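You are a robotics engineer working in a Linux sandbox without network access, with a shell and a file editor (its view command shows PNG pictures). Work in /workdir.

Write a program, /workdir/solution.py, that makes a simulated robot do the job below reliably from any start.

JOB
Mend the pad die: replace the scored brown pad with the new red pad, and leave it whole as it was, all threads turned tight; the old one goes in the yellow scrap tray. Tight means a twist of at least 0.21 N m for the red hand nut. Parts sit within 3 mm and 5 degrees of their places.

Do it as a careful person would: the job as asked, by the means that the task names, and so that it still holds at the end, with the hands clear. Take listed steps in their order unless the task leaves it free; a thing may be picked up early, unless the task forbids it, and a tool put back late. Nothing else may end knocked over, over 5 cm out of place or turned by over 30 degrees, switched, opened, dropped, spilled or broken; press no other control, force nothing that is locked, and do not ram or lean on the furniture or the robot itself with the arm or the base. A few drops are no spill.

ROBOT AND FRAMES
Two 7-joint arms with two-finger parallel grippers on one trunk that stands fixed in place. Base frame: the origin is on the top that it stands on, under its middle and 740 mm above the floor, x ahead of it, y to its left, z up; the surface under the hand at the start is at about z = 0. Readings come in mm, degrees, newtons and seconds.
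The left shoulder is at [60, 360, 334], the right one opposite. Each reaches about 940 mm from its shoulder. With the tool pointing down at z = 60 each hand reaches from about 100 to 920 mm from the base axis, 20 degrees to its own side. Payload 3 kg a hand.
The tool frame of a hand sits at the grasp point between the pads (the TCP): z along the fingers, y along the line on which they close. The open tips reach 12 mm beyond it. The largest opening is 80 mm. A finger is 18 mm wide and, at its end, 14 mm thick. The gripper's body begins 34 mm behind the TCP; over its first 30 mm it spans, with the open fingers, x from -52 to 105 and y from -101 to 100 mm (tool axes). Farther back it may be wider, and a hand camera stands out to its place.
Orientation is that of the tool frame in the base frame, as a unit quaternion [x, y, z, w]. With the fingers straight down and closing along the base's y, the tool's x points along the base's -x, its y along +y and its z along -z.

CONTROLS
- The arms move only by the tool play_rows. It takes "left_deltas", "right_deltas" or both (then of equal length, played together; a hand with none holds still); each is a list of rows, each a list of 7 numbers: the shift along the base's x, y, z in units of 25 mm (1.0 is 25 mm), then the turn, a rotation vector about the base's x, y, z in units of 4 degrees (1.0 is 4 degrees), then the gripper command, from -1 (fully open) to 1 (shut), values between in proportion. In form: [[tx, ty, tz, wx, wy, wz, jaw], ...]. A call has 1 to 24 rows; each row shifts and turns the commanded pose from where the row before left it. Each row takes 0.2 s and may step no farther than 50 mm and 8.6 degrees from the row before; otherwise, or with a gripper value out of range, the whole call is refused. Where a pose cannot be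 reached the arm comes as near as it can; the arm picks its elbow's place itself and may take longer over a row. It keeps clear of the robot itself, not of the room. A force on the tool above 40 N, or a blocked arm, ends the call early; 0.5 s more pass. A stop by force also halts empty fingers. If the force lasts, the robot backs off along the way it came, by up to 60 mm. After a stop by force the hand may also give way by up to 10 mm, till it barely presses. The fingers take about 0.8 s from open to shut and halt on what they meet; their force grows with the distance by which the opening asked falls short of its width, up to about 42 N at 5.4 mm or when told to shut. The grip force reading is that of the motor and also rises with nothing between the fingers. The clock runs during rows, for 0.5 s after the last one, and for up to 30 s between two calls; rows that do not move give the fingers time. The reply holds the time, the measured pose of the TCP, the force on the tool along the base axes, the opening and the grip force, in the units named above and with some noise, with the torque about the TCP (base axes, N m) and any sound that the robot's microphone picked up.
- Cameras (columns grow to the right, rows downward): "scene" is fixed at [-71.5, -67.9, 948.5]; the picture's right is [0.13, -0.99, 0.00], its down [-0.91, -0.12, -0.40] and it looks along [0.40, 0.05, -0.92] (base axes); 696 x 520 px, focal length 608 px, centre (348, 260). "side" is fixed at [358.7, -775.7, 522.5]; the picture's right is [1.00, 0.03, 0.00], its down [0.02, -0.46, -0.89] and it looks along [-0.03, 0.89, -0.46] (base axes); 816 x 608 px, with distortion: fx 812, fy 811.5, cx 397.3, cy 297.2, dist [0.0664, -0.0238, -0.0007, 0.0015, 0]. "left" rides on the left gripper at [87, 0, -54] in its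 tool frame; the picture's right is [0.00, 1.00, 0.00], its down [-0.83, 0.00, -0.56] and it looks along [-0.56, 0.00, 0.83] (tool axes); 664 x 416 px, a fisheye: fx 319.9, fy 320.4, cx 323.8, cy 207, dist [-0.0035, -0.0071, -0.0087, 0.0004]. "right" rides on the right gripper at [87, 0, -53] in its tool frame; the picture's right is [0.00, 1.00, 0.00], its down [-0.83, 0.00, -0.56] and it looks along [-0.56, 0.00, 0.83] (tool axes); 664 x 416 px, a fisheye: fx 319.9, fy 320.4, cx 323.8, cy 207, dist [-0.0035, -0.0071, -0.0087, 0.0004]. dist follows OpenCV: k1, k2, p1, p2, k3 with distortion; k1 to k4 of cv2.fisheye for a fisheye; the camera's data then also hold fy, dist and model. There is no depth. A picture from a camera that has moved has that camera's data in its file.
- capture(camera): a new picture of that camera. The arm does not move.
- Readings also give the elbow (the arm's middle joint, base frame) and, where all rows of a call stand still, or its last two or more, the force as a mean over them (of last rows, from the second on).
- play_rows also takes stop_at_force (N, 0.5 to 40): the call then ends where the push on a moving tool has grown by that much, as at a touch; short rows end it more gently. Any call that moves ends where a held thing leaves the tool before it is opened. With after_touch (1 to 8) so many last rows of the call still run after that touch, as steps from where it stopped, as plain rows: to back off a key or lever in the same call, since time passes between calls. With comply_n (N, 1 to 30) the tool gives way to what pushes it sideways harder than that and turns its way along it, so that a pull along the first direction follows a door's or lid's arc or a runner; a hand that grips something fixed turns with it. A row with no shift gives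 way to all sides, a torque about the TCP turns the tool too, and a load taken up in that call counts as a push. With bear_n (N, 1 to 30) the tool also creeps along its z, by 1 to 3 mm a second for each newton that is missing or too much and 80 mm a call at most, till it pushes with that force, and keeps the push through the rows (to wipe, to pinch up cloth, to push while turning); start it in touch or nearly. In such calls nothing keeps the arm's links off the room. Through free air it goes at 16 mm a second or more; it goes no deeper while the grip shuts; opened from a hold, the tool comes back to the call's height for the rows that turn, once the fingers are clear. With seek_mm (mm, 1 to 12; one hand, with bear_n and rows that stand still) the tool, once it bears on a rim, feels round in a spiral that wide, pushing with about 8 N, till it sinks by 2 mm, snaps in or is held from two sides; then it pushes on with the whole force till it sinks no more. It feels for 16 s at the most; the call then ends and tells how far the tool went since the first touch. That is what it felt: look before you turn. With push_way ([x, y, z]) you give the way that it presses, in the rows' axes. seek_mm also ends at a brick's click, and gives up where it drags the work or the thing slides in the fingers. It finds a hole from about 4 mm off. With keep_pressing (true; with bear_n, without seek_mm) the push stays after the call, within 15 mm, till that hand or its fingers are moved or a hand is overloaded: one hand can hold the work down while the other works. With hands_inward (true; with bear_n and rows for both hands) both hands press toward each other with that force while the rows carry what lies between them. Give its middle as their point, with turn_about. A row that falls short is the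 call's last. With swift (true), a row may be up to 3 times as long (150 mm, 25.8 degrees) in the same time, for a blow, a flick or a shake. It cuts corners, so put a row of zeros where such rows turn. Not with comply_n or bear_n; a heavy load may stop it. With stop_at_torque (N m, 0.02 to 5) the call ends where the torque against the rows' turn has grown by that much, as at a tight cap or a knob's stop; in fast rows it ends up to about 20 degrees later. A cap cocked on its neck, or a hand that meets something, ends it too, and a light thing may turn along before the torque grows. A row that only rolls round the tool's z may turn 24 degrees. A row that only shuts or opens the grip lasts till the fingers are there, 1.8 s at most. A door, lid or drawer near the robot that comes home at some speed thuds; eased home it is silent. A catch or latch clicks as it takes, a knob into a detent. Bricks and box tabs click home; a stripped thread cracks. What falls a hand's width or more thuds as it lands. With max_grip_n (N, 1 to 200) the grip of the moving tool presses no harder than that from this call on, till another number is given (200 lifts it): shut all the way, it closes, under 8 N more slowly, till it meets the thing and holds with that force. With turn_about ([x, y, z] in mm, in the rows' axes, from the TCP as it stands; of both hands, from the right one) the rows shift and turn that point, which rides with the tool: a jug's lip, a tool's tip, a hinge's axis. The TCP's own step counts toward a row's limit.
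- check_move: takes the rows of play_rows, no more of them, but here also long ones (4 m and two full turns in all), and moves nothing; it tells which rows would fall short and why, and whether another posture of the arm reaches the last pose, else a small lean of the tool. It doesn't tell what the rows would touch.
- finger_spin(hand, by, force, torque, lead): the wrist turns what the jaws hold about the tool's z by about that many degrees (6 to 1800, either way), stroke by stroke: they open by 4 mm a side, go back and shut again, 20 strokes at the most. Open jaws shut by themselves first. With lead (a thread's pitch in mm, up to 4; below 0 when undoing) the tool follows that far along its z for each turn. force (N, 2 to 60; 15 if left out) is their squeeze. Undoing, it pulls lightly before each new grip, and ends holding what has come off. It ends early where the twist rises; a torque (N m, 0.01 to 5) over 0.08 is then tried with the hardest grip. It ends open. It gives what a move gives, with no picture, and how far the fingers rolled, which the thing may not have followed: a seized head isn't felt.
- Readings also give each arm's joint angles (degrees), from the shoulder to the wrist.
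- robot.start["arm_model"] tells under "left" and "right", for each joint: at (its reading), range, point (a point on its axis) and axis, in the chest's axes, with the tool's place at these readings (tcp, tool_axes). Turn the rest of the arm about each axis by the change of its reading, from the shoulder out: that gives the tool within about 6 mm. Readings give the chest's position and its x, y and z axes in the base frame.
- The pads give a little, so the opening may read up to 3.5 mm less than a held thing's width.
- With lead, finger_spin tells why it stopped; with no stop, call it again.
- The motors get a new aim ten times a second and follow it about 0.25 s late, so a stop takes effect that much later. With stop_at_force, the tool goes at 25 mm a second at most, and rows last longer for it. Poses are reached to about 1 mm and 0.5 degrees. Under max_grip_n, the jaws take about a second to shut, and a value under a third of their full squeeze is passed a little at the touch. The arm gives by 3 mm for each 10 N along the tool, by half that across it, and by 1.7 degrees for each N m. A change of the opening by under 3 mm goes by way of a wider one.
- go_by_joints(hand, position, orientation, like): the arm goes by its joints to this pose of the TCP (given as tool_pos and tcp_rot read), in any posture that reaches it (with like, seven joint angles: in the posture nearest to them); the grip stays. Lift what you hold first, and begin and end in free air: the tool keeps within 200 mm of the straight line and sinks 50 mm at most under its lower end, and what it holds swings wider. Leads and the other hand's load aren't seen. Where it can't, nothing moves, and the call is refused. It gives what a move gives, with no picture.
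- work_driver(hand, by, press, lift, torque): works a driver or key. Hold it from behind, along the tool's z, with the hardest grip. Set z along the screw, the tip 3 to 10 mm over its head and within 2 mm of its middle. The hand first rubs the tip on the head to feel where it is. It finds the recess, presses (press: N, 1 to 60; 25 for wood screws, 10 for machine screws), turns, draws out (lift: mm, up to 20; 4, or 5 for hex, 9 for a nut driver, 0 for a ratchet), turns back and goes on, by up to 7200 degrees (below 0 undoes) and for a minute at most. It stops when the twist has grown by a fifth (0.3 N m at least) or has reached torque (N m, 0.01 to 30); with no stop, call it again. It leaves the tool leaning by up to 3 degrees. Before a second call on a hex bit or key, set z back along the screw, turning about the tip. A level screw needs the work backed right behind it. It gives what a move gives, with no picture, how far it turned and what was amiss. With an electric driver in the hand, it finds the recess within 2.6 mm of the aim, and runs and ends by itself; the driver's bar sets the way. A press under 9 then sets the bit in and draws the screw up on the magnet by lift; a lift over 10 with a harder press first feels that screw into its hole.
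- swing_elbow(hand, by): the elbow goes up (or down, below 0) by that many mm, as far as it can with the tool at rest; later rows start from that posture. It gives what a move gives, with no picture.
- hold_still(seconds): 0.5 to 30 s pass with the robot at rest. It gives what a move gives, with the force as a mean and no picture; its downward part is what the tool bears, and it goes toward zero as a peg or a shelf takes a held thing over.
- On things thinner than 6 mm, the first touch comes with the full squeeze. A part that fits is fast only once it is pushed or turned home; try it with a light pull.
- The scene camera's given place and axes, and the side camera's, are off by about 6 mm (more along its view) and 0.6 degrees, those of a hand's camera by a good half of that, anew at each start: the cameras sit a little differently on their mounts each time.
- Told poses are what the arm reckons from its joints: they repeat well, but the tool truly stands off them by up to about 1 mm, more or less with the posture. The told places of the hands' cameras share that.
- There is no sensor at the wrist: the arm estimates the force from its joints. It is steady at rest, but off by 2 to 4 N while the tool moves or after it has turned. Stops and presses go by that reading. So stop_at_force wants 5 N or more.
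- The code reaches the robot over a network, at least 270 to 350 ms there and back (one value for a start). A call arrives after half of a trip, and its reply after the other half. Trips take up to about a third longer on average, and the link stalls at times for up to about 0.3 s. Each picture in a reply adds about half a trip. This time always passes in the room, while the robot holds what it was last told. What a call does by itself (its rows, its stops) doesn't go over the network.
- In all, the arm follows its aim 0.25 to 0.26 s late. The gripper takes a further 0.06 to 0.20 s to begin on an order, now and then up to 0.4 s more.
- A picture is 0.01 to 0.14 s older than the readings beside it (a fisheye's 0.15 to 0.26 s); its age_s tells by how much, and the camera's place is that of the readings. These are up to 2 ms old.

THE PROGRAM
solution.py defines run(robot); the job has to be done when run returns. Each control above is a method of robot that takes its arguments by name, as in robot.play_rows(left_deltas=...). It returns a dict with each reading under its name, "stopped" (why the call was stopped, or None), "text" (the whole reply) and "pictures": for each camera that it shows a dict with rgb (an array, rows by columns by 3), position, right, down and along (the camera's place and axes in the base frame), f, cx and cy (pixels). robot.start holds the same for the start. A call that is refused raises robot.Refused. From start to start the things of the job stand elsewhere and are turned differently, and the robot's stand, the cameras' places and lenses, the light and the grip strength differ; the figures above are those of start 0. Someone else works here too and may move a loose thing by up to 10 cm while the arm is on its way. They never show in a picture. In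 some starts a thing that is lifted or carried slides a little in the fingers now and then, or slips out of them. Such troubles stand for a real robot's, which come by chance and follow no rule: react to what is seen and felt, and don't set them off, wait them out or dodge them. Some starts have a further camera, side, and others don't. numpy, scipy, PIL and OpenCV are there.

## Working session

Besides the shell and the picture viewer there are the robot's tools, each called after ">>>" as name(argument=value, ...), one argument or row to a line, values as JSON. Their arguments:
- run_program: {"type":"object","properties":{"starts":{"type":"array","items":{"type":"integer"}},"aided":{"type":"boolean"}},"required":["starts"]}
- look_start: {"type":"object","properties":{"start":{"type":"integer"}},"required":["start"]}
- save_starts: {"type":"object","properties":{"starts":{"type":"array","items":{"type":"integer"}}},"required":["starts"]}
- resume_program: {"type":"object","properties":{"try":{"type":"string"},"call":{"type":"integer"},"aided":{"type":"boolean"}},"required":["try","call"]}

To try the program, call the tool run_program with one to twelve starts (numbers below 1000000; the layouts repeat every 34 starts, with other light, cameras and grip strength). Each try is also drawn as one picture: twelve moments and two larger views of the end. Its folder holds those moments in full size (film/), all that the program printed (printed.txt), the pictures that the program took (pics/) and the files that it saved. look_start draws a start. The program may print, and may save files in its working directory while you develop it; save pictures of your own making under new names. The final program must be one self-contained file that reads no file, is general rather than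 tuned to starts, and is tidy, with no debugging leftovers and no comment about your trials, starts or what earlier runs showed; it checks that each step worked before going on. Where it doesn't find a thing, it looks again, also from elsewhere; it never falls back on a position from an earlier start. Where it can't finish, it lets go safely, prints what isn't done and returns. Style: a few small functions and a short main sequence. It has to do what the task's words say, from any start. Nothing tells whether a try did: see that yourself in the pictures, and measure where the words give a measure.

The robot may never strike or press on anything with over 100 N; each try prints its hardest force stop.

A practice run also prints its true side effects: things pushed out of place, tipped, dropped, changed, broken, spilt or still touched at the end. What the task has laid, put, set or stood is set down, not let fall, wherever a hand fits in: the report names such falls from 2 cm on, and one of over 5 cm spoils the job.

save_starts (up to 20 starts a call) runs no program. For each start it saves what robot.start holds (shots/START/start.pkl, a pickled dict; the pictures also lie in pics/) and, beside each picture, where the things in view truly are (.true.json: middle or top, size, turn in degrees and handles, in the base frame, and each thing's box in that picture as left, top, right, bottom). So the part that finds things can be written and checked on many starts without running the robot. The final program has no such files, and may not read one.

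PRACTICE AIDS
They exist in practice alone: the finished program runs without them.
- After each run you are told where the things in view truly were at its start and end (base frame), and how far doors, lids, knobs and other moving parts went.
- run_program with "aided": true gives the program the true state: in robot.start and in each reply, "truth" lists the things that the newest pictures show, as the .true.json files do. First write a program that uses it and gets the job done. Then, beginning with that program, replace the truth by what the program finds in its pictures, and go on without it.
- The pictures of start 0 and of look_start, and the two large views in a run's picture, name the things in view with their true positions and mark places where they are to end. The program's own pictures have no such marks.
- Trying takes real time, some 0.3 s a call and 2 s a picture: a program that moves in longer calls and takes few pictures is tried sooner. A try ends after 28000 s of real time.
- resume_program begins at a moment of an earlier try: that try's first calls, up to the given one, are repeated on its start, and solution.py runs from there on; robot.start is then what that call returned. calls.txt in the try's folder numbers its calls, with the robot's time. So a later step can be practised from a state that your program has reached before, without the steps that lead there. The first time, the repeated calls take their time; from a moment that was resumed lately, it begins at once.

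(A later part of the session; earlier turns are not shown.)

```bash
cd /workdir && cat src/a_geometry.py src/b_models.py
```

```text
"""Mend the pad die: nuts and keeper off, pads swapped, keeper and nuts back on.

Lengths are in mm and angles in degrees. A pose is a 4 x 4 matrix, in the base frame unless
said otherwise. A part's own frame sits at its middle, with x along its length and z up.
"""
import collections
import contextlib
import copy
import functools
import itertools
from dataclasses import dataclass, replace

import cv2
import numpy as np
from numpy.linalg import inv, norm
from scipy.optimize import least_squares
from scipy.spatial import ConvexHull
from scipy.spatial.transform import Rotation


# ---------------------------------------------------------------- poses and shapes

def pose(x=0.0, y=0.0, z=0.0, yaw=0.0, pitch=0.0, roll=0.0):
    matrix = np.eye(4)
    matrix[:3, :3] = Rotation.from_euler("ZYX", [yaw, pitch, roll], degrees=True).as_matrix()
    matrix[:3, 3] = x, y, z
    return matrix


def moved(at, shift=(0, 0, 0), turn=(0, 0, 0)):
    """The pose shifted, and turned about its own origin by a rotation vector."""
    matrix = at.copy()
    matrix[:3, :3] = cv2.Rodrigues(np.radians(np.asarray(turn, float)))[0] @ at[:3, :3]
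    matrix[:3, 3] += shift
    return matrix


def raised(at, by):
    return moved(at, (0, 0, by))


def at_height(at, z):
    return raised(at, z - at[2, 3])


def difference(start, end):
    """The shift and the rotation vector that lead from one pose to another."""
    turn = Rotation.from_matrix(end[:3, :3] @ start[:3, :3].T).as_rotvec(degrees=True)
    return end[:3, 3] - start[:3, 3], turn


def near(at, other, distance, angle):
    shift, turn = difference(at, other)
    return norm(shift) <= distance and norm(turn) <= angle


def transform(at, points):
    return points @ at[:3, :3].T + at[:3, 3]


def yaw_of(at):
    return np.degrees(np.arctan2(-at[0, 1], at[1, 1]))


def tilt_of(at):
    return np.degrees(np.arccos(np.clip(at[2, 2], -1, 1)))


def lie_of(at):
    """The pose without its place on the table and its turn about the vertical."""
    return inv(pose(*at[:2, 3], 0, yaw_of(at))) @ at


def first(items):
    return items[0]


def wrapped(angle, period=360):
    return (angle + period / 2) % period - period / 2


class Solid:
    """A convex body between two rings of corners."""

    def __init__(self, low, high):
        low, high = np.array(low, float), np.array(high, float)
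        self.corners = np.vstack([low, high])
        self.planes = np.unique(ConvexHull(self.corners).equations.round(5), axis=0)
        starts = np.vstack([low, high, low])
        ends = np.vstack([np.roll(low, 1, 0), np.roll(high, 1, 0), high])
        points, tangents = [], []
        for start, edge in zip(starts, ends - starts):
            count = int(np.ceil(norm(edge) / 5))
            points += [start + edge * (k + 0.5) / count for k in range(count)]
            tangents += [edge / norm(edge)] * count
        self.points, self.tangents = np.array(points), np.array(tangents)


class Shape:
    """A union of solids, with points spread along their edges."""

    def __init__(self, *solids):
        self.solids = solids
        self.corners = np.vstack([solid.corners for solid in solids])
        self.points = np.vstack([solid.points for solid in solids])
        self.tangents = np.vstack([solid.tangents for solid in solids])

    def depth(self, at, origin, rays):
        """How far each ray runs before it meets the shape; infinite where it misses."""
        origin, rays = transform(inv(at), origin), rays @ at[:3, :3]
        depth = np.full(rays.shape[:-1], np.inf)
        for solid in self.solids:
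            normals, offsets = solid.planes[:, :3], solid.planes[:, 3]
            rate = rays @ normals.T + 1e-12
            run = -(normals @ origin + offsets) / rate
            enter = np.where(rate < 0, run, -np.inf).max(-1)
            leave = np.where(rate > 0, run, np.inf).min(-1)
            depth = np.where((enter < leave) & (enter > 0), np.minimum(depth, enter), depth)
        return depth

    def distance(self, at, points):
        """A lower bound of each point's distance from the shape; negative inside."""
        points = transform(inv(at), points)
        return np.min([(points @ solid.planes[:, :3].T + solid.planes[:, 3]).max(-1)
                       for solid in self.solids], axis=0)

    def standing(self, at, floor):
        """The pose raised or lowered until the shape's lowest point is at that height."""
        return raised(at, floor - transform(at, self.corners)[:, 2].min())


def ring(x0, x1, y0, y1, z):
    return [(x0, y0, z), (x1, y0, z), (x1, y1, z), (x0, y1, z)]


def box(x0, x1, y0, y1, z0, z1):
    return Solid(ring(x0, x1, y0, y1, z0), ring(x0, x1, y0, y1, z1))


def cylinder(radius, z0, z1, at=np.eye(4), sides=16):
    angles = np.arange(sides) * 2 * np.pi / sides
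    rim = radius * np.c_[np.cos(angles), np.sin(angles), np.zeros(sides)]
    return Solid(transform(at, rim + (0, 0, z0)), transform(at, rim + (0, 0, z1)))


def gap(placed, others):
    """The least distance between one (shape, pose) pair and some others."""
    shape, at = placed
    points, least = transform(at, shape.points), np.inf
    for other, other_at in others:
        distance = other.distance(other_at, points).min()
        if 0 < distance < 50:
            back = shape.distance(at, transform(other_at, other.points)).min()
            distance = np.clip(back, 0, distance)
        least = min(least, distance)
    return least


# ---------------------------------------------------------------- the things of the job

UPRIGHT, FINGERS_DOWN = pose(), pose(pitch=180)


@dataclass(eq=False)
class Kind:
    shape: Shape
    colour: tuple                       # least and most hue, least and most saturation
    grips: tuple = ()                   # (frame at the TCP with z toward the hand, width there)
    shifts: tuple = (0,)                # how far a grip may be moved along the part
    lies: tuple = (UPRIGHT,)            # the ways in which it can lie on the table
    period: int = 180                   # it looks the same after this turn about its z
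    slide: tuple = (3, 0, 3, 0, 8, 0)   # how it can be off between the fingers, in the tool's axes


class Part:
    def __init__(self, name, kind):
        self.name, self.kind = name, kind
        self.at = None                  # None while its place is unknown
        self.was = UPRIGHT              # its pose before that
        self.tried = []                 # tool poses at which a hand has not got hold of it

    def lose(self):
        if self.at is not None:
            self.at, self.was = None, self.at

    def least_turned(self, at):
        """Of the poses that look like this one, the nearest to the part's last."""
        last = self.was if self.at is None else self.at
        return min((at @ pose(yaw=turn) for turn in range(0, 360, self.kind.period)),
                   key=lambda at: norm(difference(last, at)[1]))


RED, BROWN = (-20, 11, 0.45, 1), (10, 36, 0.3, 0.85)
YELLOW, BLUE = (36, 65, 0.55, 1), (200, 275, 0.35, 1)

NEW_PAD = Kind(
    Shape(box(-49.5, 49.5, -15.6, 15.6, -20, -6), box(-43.5, 43.5, -10.5, 10.5, -6, 20)), RED,
    grips=((pose(z=13), 22), (pose(z=-16, roll=180), 32),
           (pose(y=-7, roll=90), 40), (pose(y=7, roll=-90), 40)),
    shifts=(0, -12, 12, -22, 22, -32, 32),
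    lies=(UPRIGHT, pose(roll=101), pose(roll=180), pose(pitch=103)))
OLD_PAD = replace(NEW_PAD, colour=BROWN)
KEEPER = Kind(
    Shape(box(-102, -45, -24, 24, -5, 5), box(45, 102, -24, 24, -5, 5),
          box(-45, 45, -24, -12, -5, 5), box(-45, 45, 12, 24, -5, 5)), BLUE,
    grips=((pose(z=9), 48),), shifts=(0, -15, 15, -40, 40, -70, 70))
NUT = Kind(
    Shape(cylinder(12.6, -1, 7), cylinder(7, -7, -1, sides=8),
          *[cylinder(3.8, -1, 6.3, pose(yaw=45 * k) @ pose(11), 8) for k in range(8)]), RED,
    grips=((pose(z=7.5), 29), (pose(z=-6, pitch=180), 29),
           (pose(z=3, pitch=90), 29), (pose(z=3, pitch=-90), 29)),
    lies=(UPRIGHT, pose(pitch=37), pose(pitch=90), pose(pitch=180)),
    period=45, slide=(0.2, 0, 3, 0, 4, 20))
TRAY = Kind(
    Shape(box(-75, -72, -48, 48, -15, 15), box(72, 75, -48, 48, -15, 15),
          box(-73, 73, -50, -47, -15, 15), box(-73, 73, 47, 50, -15, 15),
          box(-73, 73, -48, 48, -15, -11)), YELLOW)

STUDS = (86, -86)
DIE_BASE = Shape(box(-100, 100, -23, 23, 0, 28),
                 box(-100, -51, -23, 23, 28, 42), box(51, 100, -23, 23, 28, 42),
                 box(-51, 51, -23, -17, 28, 42), box(-51, 51, 17, 23, 28, 42),
                 box(-82, -58, -44, 44, 0, 10), box(58, 82, -44, 44, 0, 10),
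                 *[cylinder(4, 42, 62, pose(x), 6) for x in STUDS])
LEAFLET = Shape(Solid(ring(0, 193, -210, 210, 0), ring(134, 138, -210, 210, 265)))
MAST_FOOT = Shape(cylinder(52, 0, 80), box(-120, 72, -28, 28, 80, 115))
ARM_FOOT = Shape(cylinder(95, 0, 45), cylinder(75, 45, 140))
ARM_ROOM = Shape(cylinder(110, 40, 400))    # what the robot keeps the other hand out of
PARKED_ARM = Shape(box(-110, 70, -130, 130, 140, 720), box(0, 560, -125, 125, 500, 810))

PAD_SEAT, KEEPER_SEAT = pose(z=48), pose(z=47)
NUT_SEATS = [pose(x, 0, 59) for x in STUDS]
TRAY_FLOOR = 4
PITCH = 1.25
THREAD_LENGTH = 8       # a loose nut on the stud's tip stands this far over its seat
TWISTS = (0.30, 0.25)   # N m: what is asked for, and what will do if the fingers slip


@functools.lru_cache(maxsize=None)
def hand_shape(opening, margin=0):
    """Fingers, gripper body and camera in the tool frame."""
    inner, wide, back = opening / 2, 9 + margin / 3, -34 + margin
    fingers = []
    for side in (1, -1):
        tip = ring(-wide, wide, side * inner, side * (inner + 14 + margin / 3), -6)
        root = ring(-wide - 2, wide + 2, side * inner, side * (inner + 28 + margin / 3), -34)
        fingers += [Solid(tip, np.add(tip, (0, 0, 18))), Solid(tip, root)]
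    return Shape(*fingers, box(-32 - margin, 32 + margin, -101 - margin, 101 + margin, -110, back),
                 box(-52 - margin, 52 + margin, -55, 55, -290, -64),
                 box(68, 105 + margin, -21 - margin, 21 + margin, -100, back - 8))
```

```bash
cd /workdir && cat src/f_handling.py
```

```text
# ---------------------------------------------------------------- planning a grasp

MOST_LEAN = 62          # of the tool from straight down
FINGERTIPS = np.array(ring(-9, 9, -1, 1, 12))

LEANS = (0, -15, 15, -30, 30, -45, 45)

# The tool's pose in the part's frame and the width between the fingers: first as they come round
# the part, then once they have squared it.
Hold = collections.namedtuple("Hold", "cost approach span grasp width")
Plan = collections.namedtuple("Plan", "arm hold opening goal release")

# Room round the hand, beside the fingers, and the height that unknown things are taken to have.
Clearance = collections.namedtuple("Clearance", "cost margin extras unknown_height")
ROOMY = Clearance(0, 8, (20, 14), 90)
SNUG = Clearance(8, 2, (20, 14, 10), 62)
TIGHT = Clearance(40, 0.5, (20, 14, 10, 6), 0)


def holds(part, leans=(0,), most_slant=46):
    """Ways to take a part as it lies, with the fingers closing along a level line."""
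    kind, found = part.kind, []
    for (grip, width), turn, shift, lean in itertools.product(
            kind.grips, range(0, 360, kind.period), kind.shifts, leans):
        tool = part.at @ pose(yaw=turn) @ grip @ pose(shift, pitch=lean) @ FINGERS_DOWN
        slant = np.degrees(np.arcsin(np.clip(tool[2, 1], -1, 1)))
        if abs(slant) < most_slant and tilt_of(tool @ FINGERS_DOWN) < MOST_LEAN:
            tool = raised(tool, max(1.5 - transform(tool, FINGERTIPS)[:, 2].min(), 0))
            approach = inv(part.at) @ moved(tool, turn=-slant * pose(yaw=yaw_of(tool))[:3, 0])
            _, across, deep = transform(inv(approach), kind.shape.points).T
            gets_squared = abs(slant) < 15 or width < 25
            found.append(Hold((shift / 10) ** 2 + (lean / 8) ** 2 + abs(slant),
                              approach, max(width, int(2 * abs(across[deep < 12]).max())),
                              inv(part.at) @ tool if gets_squared else approach, width))
    return found


def alike(kind, at, cost=0):
    """(cost, pose) for a goal, and for the goals turned from it that look the same."""
    return [(cost * (turn > 0), at @ pose(yaw=turn)) for turn in range(0, 360, kind.period)]


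def free_spots(bench, part, lie=UPRIGHT):
    """(cost, pose) for places on the bare table where a part can wait, and be taken up again."""
    shape, (grip, width), others = part.kind.shape, part.kind.grips[0], bench.placed(part)
    if part.kind is NUT and bench.on_die(bench.keeper):
        others += [(KEEPER.shape, at) for _, at in free_spots(bench, bench.keeper)[:1]]
    spots = []
    for x, y, turn in itertools.product(
            range(130, 521, 30), range(-300, 391, 30), range(0, part.kind.period, 45)):
        at = shape.standing(pose(x, y, yaw=yaw_of(bench.die) + turn), 0)
        room = bench.table.room(transform(at, shape.points))
        if room > 12 and all(norm((x, y) - arm.shoulder) > 225 for arm in bench.arms):
            room = min(room, gap((shape, at), others))
            cost = (norm((x, y) - part.at[:2, 3]) / 50 + max(x - bench.die[0, 3], 0) / 25
                    + (max(55 - room, 0) / 15) ** 2 + bool(turn)
                    + min(arm.strain(arm.over((x, y, 0))) for arm in bench.arms))
            spots += [(cost, goal) for _, goal in alike(part.kind, at) if room > 12]
    roomy = ((cost, shape.standing(at @ lie, 0))
             for clearance in (ROOMY, SNUG) for cost, at in sorted(spots, key=first)
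             if finger_opening(bench, part, at @ grip @ FINGERS_DOWN, width, clearance))
    return list(itertools.islice(roomy, 64))


def finger_opening(bench, part, tool, width, clearance, span=0):
    """How wide to open round a part at this tool pose; None if the hand can't come down to it."""
    shut, others = hand_shape(width), bench.obstacles(part)
    if transform(tool, shut.corners)[:, 2].min() > 0 and gap((shut, tool), others) > 0:
        for extra in clearance.extras:
            opening = min(max(width, span) + extra, 80)
            hand = hand_shape(opening, clearance.margin)
            points = transform(tool, hand.points)
            if (bench.table.room(points[points[:, 2] < clearance.unknown_height]) > 0
                    and all(gap((hand, raised(tool, z)), others) > 0 for z in range(0, 50, 9))):
                return opening
    return None


def overhung(bench, part, at):
    """True if a part cannot be lifted straight up from this pose."""
    return any(gap((part.kind.shape, raised(at, z)), bench.placed(part)) <= 0 for z in (30, 60, 90))


def choose(bench, part, arms, ways, goals):
    """The easiest plan, clear and in reach, for taking a part to one of the goals, or None."""
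    options, openings, in_reach = [], {}, {}
    for arm, hold in itertools.product(arms, ways):
        cost = hold.cost + arm.strain(part.at @ hold.approach)
        for goal_cost, goal in goals:
            if tilt_of(goal @ hold.grasp @ FINGERS_DOWN) < MOST_LEAN:
                total = cost + goal_cost + arm.strain(goal @ hold.grasp)
                options += [(total + clearance.cost, clearance, arm, hold, goal)
                            for clearance in (ROOMY, SNUG, TIGHT)]

    def opening_at(tool, hold, clearance):
        key = tool.tobytes(), clearance
        if key not in openings:
            openings[key] = finger_opening(bench, part, tool, hold.width, clearance, hold.span)
        return openings[key]

    def reachable(arm, tool):
        key = arm, tool.tobytes()
        if key not in in_reach:
            in_reach[key] = arm.can_reach(raised(tool, LOOK_HEIGHT), tool)
        return in_reach[key]

    for _, clearance, arm, hold, goal in sorted(options, key=first):
        start, end = part.at @ hold.approach, goal @ hold.grasp
        opening = arm.opening if arm.load else opening_at(start, hold, clearance)
        release = opening and opening_at(end, hold, clearance)
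        if release and (arm.load or reachable(arm, start)) and reachable(arm, end):
            return Plan(arm, hold, opening, goal, release)
    return None


# ---------------------------------------------------------------- picking up and setting down

def look_at(bench, part, view):
    seen = bench.seen_at(part, view)
    if seen is None:
        part.lose()
        raise Trouble(f"the {part.name} is not where it was")
    part.at = seen


def still_there(bench, part, view):
    """False if a picture with a free view of a loose part's place does not show it there."""
    points = transform(part.at, part.kind.shape.points)
    in_view, unhidden = (view.shows(points, others).mean() for others in ([], bench.placed(part)))
    if bench.on_die(part) or unhidden < max(0.3, 0.9 * in_view):
        return True
    seen = bench.seen_at(part, view)
    return seen is not None and near(seen, part.at, 3 if part.kind is NUT else 8, 25)


def reach_for(bench, part, goals, ways=holds):
    """Bring open fingers round a part, following it if it moves; gives the plan, or None."""
    arms = bench.arms
    for _ in range(5):
        if overhung(bench, part, part.at):
            bench.park()
            return None
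        untried = [hold for hold in ways(part)
                   if not any(near(part.at @ hold.approach, at, 10, 20) for at in part.tried)]
        plan = choose(bench, part, arms, untried, goals())
        if not plan and arms is bench.arms:
            return None
        if not plan:
            bench.park()
            arms = bench.arms
            continue
        arm, planned = plan.arm, part.at
        arms, arm.jaw = [arm], 1 - plan.opening / 40
        bench.travel(arm, raised(planned @ plan.hold.approach, LOOK_HEIGHT))
        part.tried.append(planned @ plan.hold.approach)
        look_at(bench, part, arm.view())
        if not near(part.at, planned, 4, 25 if part.kind is NUT else 4):
            part.tried.pop()
        elif arm.feel_to(part.at @ plan.hold.approach) or not still_there(bench, part, arm.view()):
            arm.go(raised(arm.tool, LOOK_HEIGHT))
        else:
            return plan
    raise Trouble(f"the fingers did not get round the {part.name}")


def check_hold(bench, arm, view):
    """See how the held part sits in the fingers now."""
    part, view, best = arm.load, view.ignoring(bench.lookalikes(arm.load)), (0, arm.load.at)
    slide = part.kind.slide if tilt_of(arm.grasp @ FINGERS_DOWN) < 10 else Kind.slide
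    for swing in (0, -20, 20, -40, 40, -60, 60):
        at = fit([view], part.kind, arm.tool @ pose(pitch=swing) @ inv(arm.grasp),
                 bench.placed(part), slide, steps=(24, 12, 6, 3, 3), axes=arm.tool[:3, :3])
        best = max(best, (bench.likeness(part, at, view), at), key=first)
        if best[0] > 0.78:
            break
    part.at, arm.grasp = best[1], inv(best[1]) @ arm.tool


def take(bench, part, plan):
    """Close the fingers that stand round a part, and lift it."""
    arm = plan.arm
    if part.kind is NUT and bench.on_die(part):
        unscrew(bench, arm, part)
    arm.set_jaws(0)
    if not plan.hold.width - 4 < arm.opening < plan.hold.span + 4:
        arm.release(plan.opening)
        if not bench.on_die(part):
            part.lose()
        raise Trouble(f"the fingers did not close rightly on the {part.name}")
    arm.load, arm.grasp, low = part, plan.hold.grasp, arm.tool
    if all(arm.play(arm.rows([raised(low, LIFT)], step=5), stop_at_force=20) for _ in range(3)):
        arm.feel_to(low)
        arm.release(plan.opening)
        raise Trouble(f"the {part.name} sticks")
    part.tried.clear()
    check_hold(bench, arm, arm.view())
    return arm


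def pick_up(bench, part, goals):
    """Take a part so that it can go to one of the goals; gives the arm that holds it."""
    for _ in range(5):
        plan = reach_for(bench, part, goals)
        if plan:
            return take(bench, part, plan)
        make_handier(bench, part)
    raise Trouble(f"the {part.name} does not come to lie handily")


def lower(bench, arm, goals):
    """Carry the held part to one of its goals and lower it until it rests there; gives the plan."""
    part = arm.load
    for _ in range(4):
        hold = Hold(0, arm.grasp, round(arm.opening), arm.grasp, round(arm.opening))
        plan = choose(bench, part, [arm], [hold], [(cost + 50 * short, raised(at, short))
                                                   for cost, at in goals() for short in (0, 5)])
        if not plan:
            raise Trouble(f"there is no clear way to set the {part.name} down")
        bench.travel(arm, raised(plan.goal @ arm.grasp, LIFT))
        view = arm.view()
        check_hold(bench, arm, view)
        if bench.track(view, part):
            continue
        arm.go(raised(plan.goal @ arm.grasp, LIFT - 8))
        arm.feel_to(plan.goal @ arm.grasp)
        if part.at[2, 3] - plan.goal[2, 3] > 6 and part.kind is not NUT:
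            arm.play([[0] * 6 + [arm.jaw]] * 2, bear_n=8, seek_mm=4, push_way=[0, 0, -1])
        if abs(part.at[2, 3] - plan.goal[2, 3]) < 8:
            part.at = plan.goal
            return plan
        arm.go(at_height(arm.tool, (plan.goal @ arm.grasp)[2, 3] + LIFT))
    raise Trouble(f"the {part.name} does not go down into its place")


def set_down(bench, arm, goals):
    arm.release(lower(bench, arm, goals).release)


def check_seated(bench, part, view):
    """See that a part on the die sits where it is taken to be."""
    seated, proud = (bench.likeness(part, raised(part.at, z), view) for z in (0, 6))
    if seated < max(0.65, proud - 0.04):
        raise Trouble(f"the {part.name} is not in its seat")


def transfer(bench, part, goals):
    """Move a part to one of the goals, and see that it has stayed there."""
    arm = pick_up(bench, part, goals)
    set_down(bench, arm, goals)
    check = check_seated if bench.on_die(part) else look_at
    check(bench, part, arm.view())


# ---------------------------------------------------------------- parts that lie awkwardly

MEETING_PLACE = pose(470, -60, 420)     # where one hand passes a part to the other
STAND_OFF = pose(z=-120)


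def second_grasps(kind, grasp, width):
    """Grasps from the part's top that leave room for a hand that has it already."""
    (grip, top_width), giver = kind.grips[0], [(hand_shape(width + 20), grasp)]
    grasps = [pose(yaw=turn) @ grip @ place @ FINGERS_DOWN
              for place in (UPRIGHT, pose(kind.shifts[-1], pitch=45))
              for turn in range(0, 360, kind.period)]
    return (at for at in grasps if gap((hand_shape(top_width + 20), at), giver) > 4)


def meeting_pose(giver, taker, grasp):
    """The part's pose in the air at which each hand comes from its own side, its wrist at ease."""
    toward_giver, toward_taker = -giver.grasp[:3, 2], -grasp[:3, 2]
    at = np.eye(4)
    at[:3, :3] = Rotation.align_vectors(
        [(0, giver.sign, 1), (0, taker.sign, 1), (0, 0, 0.01)],
        [toward_giver, toward_taker, grasp[:3, 0]])[0].as_matrix()
    return min((MEETING_PLACE @ pose(pitch=spin) @ at for spin in (0, -30, 30)), key=lambda at: max(
        abs(giver.posture(at @ giver.grasp)[6] + 45), abs(taker.posture(at @ grasp)[6] + 45), 130))


def hand_over(bench, giver):
    """Pass the held part to the other hand, which takes it by its top; gives that arm."""
    part, taker = giver.load, bench.arms[giver is bench.arms[0]]
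    grasp = next(second_grasps(part.kind, giver.grasp, round(giver.opening)), None)
    if grasp is None:
        raise Trouble(f"the {part.name} cannot be passed on")
    at, width = meeting_pose(giver, taker, grasp), part.kind.grips[0][1]
    bench.travel(giver, giver.gate)
    taker.set_jaws(width + 20)
    try:
        giver.swing_to(at @ giver.grasp)
        taker.swing_to(at @ grasp @ STAND_OFF)
        check_hold(bench, giver, giver.view())
        if taker.play(taker.straight_rows(part.at @ grasp), stop_at_force=8):
            raise Trouble(f"the other hand did not get round the {part.name}")
        taker.set_jaws(0)
        if abs(taker.opening - width) > 4:
            taker.set_jaws(width + 20)
            raise Trouble(f"the other hand did not close rightly on the {part.name}")
        giver.load, taker.load, taker.grasp = None, part, grasp
        giver.set_jaws(giver.opening + 20)
    finally:
        for arm in sorted(bench.arms, key=lambda arm: arm.load is part):
            if not arm.load and not near(arm.tool, arm.rest, 10, 5):
                arm.play(arm.straight_rows(arm.tool @ STAND_OFF))
            arm.swing_to(arm.gate if arm.load else arm.rest)
    check_hold(bench, taker, taker.view())
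    return taker


def presses(part):
    """(cost, tool pose) for ways to set shut fingers on top of a part."""
    for shift, yaw, lean in itertools.product(
            part.kind.shifts, range(0, 360, 20), (0, -15, -30, 45)):
        above = transform(part.at, np.array([shift, 0, 0])) + (0, 0, 100)
        depth = part.kind.shape.depth(part.at, above, np.array([0, 0, -1]))
        if np.isfinite(depth):
            tip = pose(*above - (0, 0, depth), yaw, lean) @ FINGERS_DOWN
            yield (shift / 5) ** 2 + (lean / 10) ** 2, tip @ pose(9 * np.sign(lean), 0, -12)


def slides(bench, part, clearance):
    """(cost, shift) for free ways along which a part can slide to where a hand fits round it."""
    shape, others, ways = part.kind.shape, bench.placed(part), holds(part)
    least_gaps = [min(gap((shape, raised(part.at, 3)), [other]) - 0.5, 1) for other in others]
    for bearing in range(0, 360, 20):
        for distance in range(15, 181, 15):
            shift = pose(yaw=bearing)[:3, 0] * distance
            at = moved(part.at, shift)
            room = bench.table.room(transform(at, shape.points))
            gaps = np.array([gap((shape, raised(at, 3)), [other]) for other in others])
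            if not room or any(gaps < least_gaps):
                break
            fitting = [hold for hold in ways
                       if finger_opening(bench, part, at @ hold.approach, hold.span, clearance)]
            if fitting and not overhung(bench, part, at):
                way_to_die = distance + norm((at - bench.die)[:2, 3])
                yield way_to_die / 20 - 30 * len(fitting) / len(ways), shift


def choose_drag(bench, part, clearance):
    """The easiest (arm, tool pose, shift) for dragging a part, clear and in reach, or None."""
    clear = functools.partial(finger_opening, bench, part, width=0, clearance=clearance)
    starts = [(cost + arm.strain(tool), arm, tool) for cost, tool in presses(part)
              if clear(tool) for arm in bench.arms]
    starts = ((cost, arm, tool) for cost, arm, tool in sorted(starts, key=first)[:100]
              if arm.can_reach(raised(tool, LIFT), tool))
    options = [(cost + more, arm, tool, shift) for (cost, arm, tool), (more, shift)
               in itertools.product(itertools.islice(starts, 12), slides(bench, part, clearance))]
    for _, arm, tool, shift in sorted(options, key=first):
        route = [moved(tool, shift * k) for k in (0, 0.5, 1)]
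        if all(map(clear, route)) and arm.can_reach(*route):
            return arm, tool, shift
    return None


def drag_clear(bench, part, arm, tool, shift):
    """Press lightly on a part that no hand gets round, and slide it out."""
    arm.jaw = 0.9
    bench.travel(arm, raised(tool, LIFT))
    if still_there(bench, part, arm.view()):
        arm.feel_to(raised(tool, -3))
        if near(arm.tool, tool, 5, 3):
            arm.play(arm.straight_rows(moved(arm.tool, shift)), bear_n=5, push_way=[0, 0, -1])
        arm.go(raised(arm.tool, LIFT))


def make_room(bench, part):
    """Move away the nearest of the loose parts that hem one in."""
    gaps = {other: gap((part.kind.shape, part.at), [(other.kind.shape, other.at)])
            for other in (*bench.nuts, bench.keeper, bench.new_pad)
            if other is not part and not bench.on_die(other)}
    for other in sorted(gaps, key=gaps.get):
        goals = functools.partial(free_spots, bench, other)
        if gaps[other] < 40 and (plan := reach_for(bench, other, goals)):
            return set_down(bench, take(bench, other, plan), goals)
    raise Trouble(f"no hand has a clear way with the {part.name}")


def make_handier(bench, part):
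    """Bring a part that lies awkwardly a step nearer to standing upright on a free spot."""

    def any_hold(part):
        return holds(part, LEANS)

    def passable_hold(part):
        return [hold for hold in holds(part, LEANS, most_slant=23)
                if next(second_grasps(part.kind, hold.grasp, hold.width), None) is not None]

    def upright():
        return free_spots(bench, part)

    def lifted():
        return [(0, raised(part.at, LIFT))]

    def as_it_lies():
        return free_spots(bench, part, lie_of(part.at))

    if plan := reach_for(bench, part, upright, any_hold):
        set_down(bench, take(bench, part, plan), upright)
    elif tilt_of(part.at) > 30 and (plan := reach_for(bench, part, lifted, passable_hold)):
        set_down(bench, hand_over(bench, take(bench, part, plan)), upright)
    elif plan := reach_for(bench, part, as_it_lies, any_hold):
        set_down(bench, take(bench, part, plan), as_it_lies)
    elif drag := choose_drag(bench, part, SNUG) or choose_drag(bench, part, TIGHT):
        drag_clear(bench, part, *drag)
    else:
        make_room(bench, part)
    part.lose()
    bench.survey()


# ---------------------------------------------------------------- the nuts

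STROKE = 180
STROKE_RISE = PITCH * STROKE / 360
NUT_GRIP_HEIGHT, NUT_OPENING = NUT.grips[0][0][2, 3], 40


def seat_under(bench, nut):
    seats = [bench.die @ seat for seat in NUT_SEATS]
    return min(seats, key=lambda at: norm(difference(at, nut.at)[0]))


def regrip(arm, seat, height, turn):
    """Open the fingers and turn them round a nut that stands so high over its seat."""
    tool = arm.over(seat[:3, 3] + (0, 0, height + NUT_GRIP_HEIGHT), turn)
    arm.jaw = 1 - NUT_OPENING / 40
    if tilt_of(arm.tool @ FINGERS_DOWN) < 2:
        arm.roll(turn - arm.wrist(arm.tool)[1])
    if not near(arm.tool, tool, 0.8, 0.7):
        arm.go(tool)
    arm.jaw = 1


def thread_holds(arm):
    """Pull lightly at the gripped nut; if it holds, the hand is eased back."""
    before = arm.tool[2, 3]
    arm.play([[0, 0, 1.5 / 25, 0, 0, 0, 1]] * 2 + [[0] * 6 + [1]])
    held = arm.tool[2, 3] - before < 2
    if held:
        arm.play([[0, 0, -3 / 25, 0, 0, 0, 1]])
    return held


def unscrew(bench, arm, nut):
    """Turn a nut up its stud until it comes free in the fingers."""
    seat = seat_under(bench, nut)
    height = np.clip(nut.at[2, 3] - seat[2, 3], 0, THREAD_LENGTH)
    for _ in range(24):
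        regrip(arm, seat, height, -STROKE / 2)
        arm.roll(STROKE, STROKE_RISE)
        height = min(height + STROKE_RISE, THREAD_LENGTH)
        nut.at = raised(seat, height)
        if height == THREAD_LENGTH and not thread_holds(arm):
            return
    nut.lose()
    raise Trouble(f"the {nut.name} does not come off")


def screw_down(bench, arm, nut):
    """Start the held nut on its stud and run it down to just over its seat."""
    seat, height = seat_under(bench, nut), THREAD_LENGTH
    if tilt_of(arm.grasp @ FINGERS_DOWN) > 4 or norm(arm.grasp[:2, 3]) > 1.5:
        raise Trouble(f"the {nut.name} sits askew in the fingers")
    for stroke in range(11):
        if stroke:
            regrip(arm, seat, height, STROKE / 2)
        arm.roll(-STROKE, -STROKE_RISE)
        height -= STROKE_RISE
        if not stroke and not thread_holds(arm):
            raise Trouble(f"the {nut.name} has not caught the thread")
        nut.at, arm.load = raised(seat, height), None


def tighten(bench, arm, nut):
    seat = seat_under(bench, nut)
    for twist in (TWISTS[0],) * 2 + (TWISTS[1],) * 2:
        regrip(arm, seat, 0, STROKE / 2)
        reply = arm.robot.finger_spin(hand=arm.side, by=360, force=25, torque=twist, lead=PITCH)
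        arm.read(reply)
        if "torque asked for" in (reply["stopped"] or ""):
            nut.at = seat
            arm.release(arm.opening)
            return check_seated(bench, nut, arm.view())
    raise Trouble(f"the {nut.name} does not get tight")
```

```bash
cd /workdir && cat src/e_bench.py
```

```text
# ---------------------------------------------------------------- what is where

# Places and wrist turns for the left hand, mirrored for the right: on the table, and from the die.
LOOKOUTS = [(330, -110, 0), (420, -50, -75), (300, -50, 100)]
CALIBRATION_VIEWS = [(-10, -30, 135, -100), (0, -70, 125, 0), (0, 50, 135, 0), (0, 0, 125, 100)]


class Bench:
    """The arms, and what is known of the things in front of them."""

    def __init__(self, robot):
        self.robot = robot
        self.arms = [Arm(robot, "left"), Arm(robot, "right")]
        self.keeper, self.tray = Part("keeper plate", KEEPER), Part("scrap tray", TRAY)
        self.old_pad, self.new_pad = Part("brown pad", OLD_PAD), Part("red pad", NEW_PAD)
        self.nuts = [Part("right nut", NUT), Part("left nut", NUT)]
        self.parts = [self.keeper, self.old_pad, *self.nuts, self.new_pad, self.tray]
        self.die = self.leaflet = None
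        self.table = TableMap()
        self.scene_correction = np.eye(4)

    def placed(self, without=None):
        """(shape, pose) of everything whose place is known."""
        things = [(MAST_FOOT, np.eye(4)), (DIE_BASE, self.die), (LEAFLET, self.leaflet)]
        things += [(ARM_FOOT, pose(*arm.shoulder)) for arm in self.arms]
        things += [(part.kind.shape, part.at) for part in self.parts if part is not without]
        return [(shape, at) for shape, at in things if at is not None]

    def obstacles(self, without=None):
        """(shape, pose) of all that a hand has to keep clear of."""
        return self.placed(without) + [(ARM_ROOM, pose(*arm.shoulder)) for arm in self.arms]

    def lookalikes(self, part):
        return [(other.kind.shape, other.at) for other in self.parts if other is not part
                and other.at is not None and other.kind.colour == part.kind.colour]

    def travel(self, arm, end):
        """Take a hand up, across at the lowest height that is clear, and down to a pose."""
        if near(arm.tool, arm.rest, 10, 5):
            self.park()
            arm.swing_to(arm.gate)
        others, height = self.placed(arm.load), min(arm.tool[2, 3], end[2, 3])
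        carried = [(hand_shape(round(arm.opening)), np.eye(4))]
        if arm.load:
            carried.append((arm.load.kind.shape, inv(arm.grasp)))
        for height in [*np.arange(height, SAFE_HEIGHT, 15), SAFE_HEIGHT]:
            corners = [at_height(at, max(at[2, 3], height)) for at in (arm.tool, end)]
            if all(gap((shape, at @ inside), others) > 10
                   for at in corners[:1] + arm.way(*corners, step=20) for shape, inside in carried):
                break
        arm.go(*corners, end)

    def park(self):
        for arm in self.arms:
            if not near(arm.tool, arm.rest, 10, 5):
                if self.die is not None:
                    with contextlib.suppress(Trouble):
                        self.travel(arm, arm.gate)
                if arm.tool[2, 3] < SAFE_HEIGHT + 15:
                    arm.go(at_height(arm.tool, arm.gate[2, 3]))
                arm.swing_to(arm.rest)

    def overview(self):
        self.park()
        picture = self.robot.capture(camera="scene")["pictures"]["scene"]
        return View(picture, self.scene_correction @ camera_pose(picture))

    def without_arms(self, view):
        """The view less the robot's pale arms, which could pass for the table or the leaflet."""
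        return view.ignoring([(PARKED_ARM, pose(*arm.shoulder)) for arm in self.arms])

    def all_views(self):
        """The overview, then pictures of the table from the hands, each from another place."""
        yield self.overview()
        for (x, y, turn), arm in itertools.product(LOOKOUTS, self.arms):
            self.travel(arm, arm.over((x, y * arm.sign, SAFE_HEIGHT + 20), turn * arm.sign))
            yield arm.view()

    def close_views(self, place):
        """Pictures of one place from several sides."""
        arm = min(self.arms, key=lambda arm: arm.strain(arm.over(place[:3, 3])))
        views, inward = [], (self.die - place)[:2, 3]
        for turn in (-120, -40, 40, 120):
            for aside, height in itertools.product((0, 50, 100), (120, 170, 230)):
                tool = arm.over((*place[:2, 3] + aside * inward / norm(inward), height), turn)
                clear = gap((hand_shape(80, 15), tool), self.obstacles()) > 0
                if clear and arm.can_reach(raised(tool, 50), tool):
                    arm.jaw = -1
                    self.travel(arm, tool)
                    views.append(arm.view())
                    break
        return views

    def seen_at(self, part, view):
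        """Where a picture shows a part that has not been upset, or None."""
        kind, others, best = part.kind, self.placed(part), (0, None)
        view, lying = view.ignoring(self.lookalikes(part)), kind.shape.standing(UPRIGHT, 0)
        if part.at is not None:
            at = fit([view], kind, part.at, others, LYING, reaches(view, part.at, 9))
            best, lying = (overlap(view, kind, at, others), at), lie_of(at)
        if best[0] < 0.85:
            best = max(best, search(view, kind, lying, others), key=first)
        return part.least_turned(best[1]) if best[0] > 0.7 else None

    def likeness(self, part, at, view):
        return overlap(view.ignoring(self.lookalikes(part)), part.kind, at, self.placed(part))

    def track(self, view, held=None):
        """Follow the loose parts that have plainly moved in a picture; True if there are any."""
        changed = False
        for part in self.parts[::-1]:
            loose = part.at is not None and part is not held and not self.on_die(part)
            at = self.seen_at(part, view) if loose else None
            if (at is not None and near(at, part.at, 150, 180) and not near(at, part.at, 10, 25)
                    and self.likeness(part, at, view) > self.likeness(part, part.at, view) + 0.2):
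                part.at, changed = at, True
        return changed

    def hunt(self, part):
        """Find a part that may lie anywhere and anyhow."""
        tried, others, lookalikes = [], self.placed(part), self.lookalikes(part)
        for view in self.all_views():
            for blob in patches(view.ignoring(lookalikes), part.kind, others, 0.3):
                rough = footprint(view, blob, 10)[0]
                on_table = self.table.room(rough[None, :3, 3]) > 0
                if on_table and not any(near(rough, at, 30, 180) for at in tried):
                    tried.append(rough)
                    views = [view.ignoring(lookalikes) for view in self.close_views(rough)]
                    score, at = search_fallen(views, part.kind, rough, others)
                    if score > 0.7:
                        return part.least_turned(at)
        raise Trouble(f"the {part.name} is nowhere to be seen")

    def survey(self):
        """Look over the table for what has moved, and hunt for what is missing."""
        view = self.overview()
        contrast, leaflet = search_leaflet([self.without_arms(view)], self.die)
        if contrast > CLEAR_EDGE:
            self.leaflet = leaflet
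        self.track(view)
        missing = [part for part in self.parts if part.at is None]
        if not missing:
            self.table.update(self.without_arms(view), self.placed())
        for part in missing:
            part.at = self.hunt(part)
            self.park()

    def on_die(self, part):
        seats = NUT_SEATS if part.kind is NUT else [PAD_SEAT, KEEPER_SEAT]
        return part.at is not None and tilt_of(part.at) < 15 and any(
            near(part.at, self.die @ seat, THREAD_LENGTH + 3, 180) for seat in seats)


def calibrate(views, die):
    """Fit the die's place and the correction of a hand camera's mounting to each other."""

    def unpack(values):
        return (moved(np.eye(4), values[:3], values[3:6]),
                die @ pose(values[6], values[7], 0, values[8]), values[9:])

    def errors(values):
        correction, *state = unpack(values)
        parts = assembled(*state)
        return np.concatenate([misfit(view, match, parts[k][1], camera @ correction)
                               for view, camera, k, match in matches] + [values / doubt])

    cameras, values = [view.at for view in views], np.zeros(11)
    doubt = np.array([5, 5, 5, 0.5, 0.5, 0.5, 10, 10, 5, 20, 20])
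    for reach in (28, 18, 10, 6, 3, 3):
        correction, *state = unpack(values)
        matches = []
        for view, camera in zip(views, cameras):
            view.at = camera @ correction
            matches += [(view, camera, k, match_outline(view, *part, reach))
                        for k, part in enumerate(assembled(*state))]
        values = least_squares(errors, values, loss="cauchy", f_scale=reach / 5, max_nfev=20).x
    left_over = abs(errors(values))
    if len(left_over) < 100 * len(views) or np.median(left_over) > 0.8:
        raise Trouble("the close pictures of the die do not agree")
    return unpack(values)


def first_look(bench):
    """Rough poses of the die and the leaflet, and whether the die's comes from the overview."""
    views, found = [], False
    for view in bench.all_views():
        if not found:
            score, die = search_die(view)
            found, from_overview = score > 0.55, not views
        views.append(bench.without_arms(view))
        if found:
            contrast, leaflet = search_leaflet(views, die)
            if contrast > CLEAR_EDGE:
                break
    if not found:
        raise Trouble("the die is nowhere to be seen")
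    return die, leaflet, from_overview


def find_die(bench):
    """Find the die, and set every camera right by it."""
    rough, bench.leaflet, from_overview = first_look(bench)
    bench.die = rough
    for arm in bench.arms:
        views = []
        for x, y, z, turn in CALIBRATION_VIEWS:
            bench.travel(arm, arm.over(bench.die[:3, 3] + (x, y * arm.sign, z), turn * arm.sign))
            views.append(arm.view())
        score, die = max(map(search_die, views), key=first)
        if score < 0.5:
            raise Trouble("the die is not under the hand")
        correction, die, nut_yaws = calibrate(views, die)
        arm.mounting = arm.mounting @ correction
        if arm is bench.arms[0]:
            bench.die = die
        arm.offset = arm.offset + difference(die, bench.die)[0]
    for part, (_, at, _) in zip(bench.parts, assembled(bench.die, nut_yaws)):
        part.at = at
    correction = bench.die @ inv(rough)
    bench.leaflet = correction @ bench.leaflet
    if from_overview:
        bench.scene_correction = correction @ bench.scene_correction


def find_loose_things(bench):
    """Find the tray and the new pad, and map the table from above and from both hands."""
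    views, loose = [], [bench.tray, bench.new_pad]
    for view in bench.all_views():
        views.append(view)
        for part in loose:
            part.at = bench.seen_at(part, view)
        loose = [part for part in loose if part.at is None]
        if len(views) > 2 and not loose:
            break
    else:
        raise Trouble(f"the {loose[0].name} is nowhere to be seen")
    for view in reversed(views):
        bench.table.update(bench.without_arms(view), bench.placed())
```

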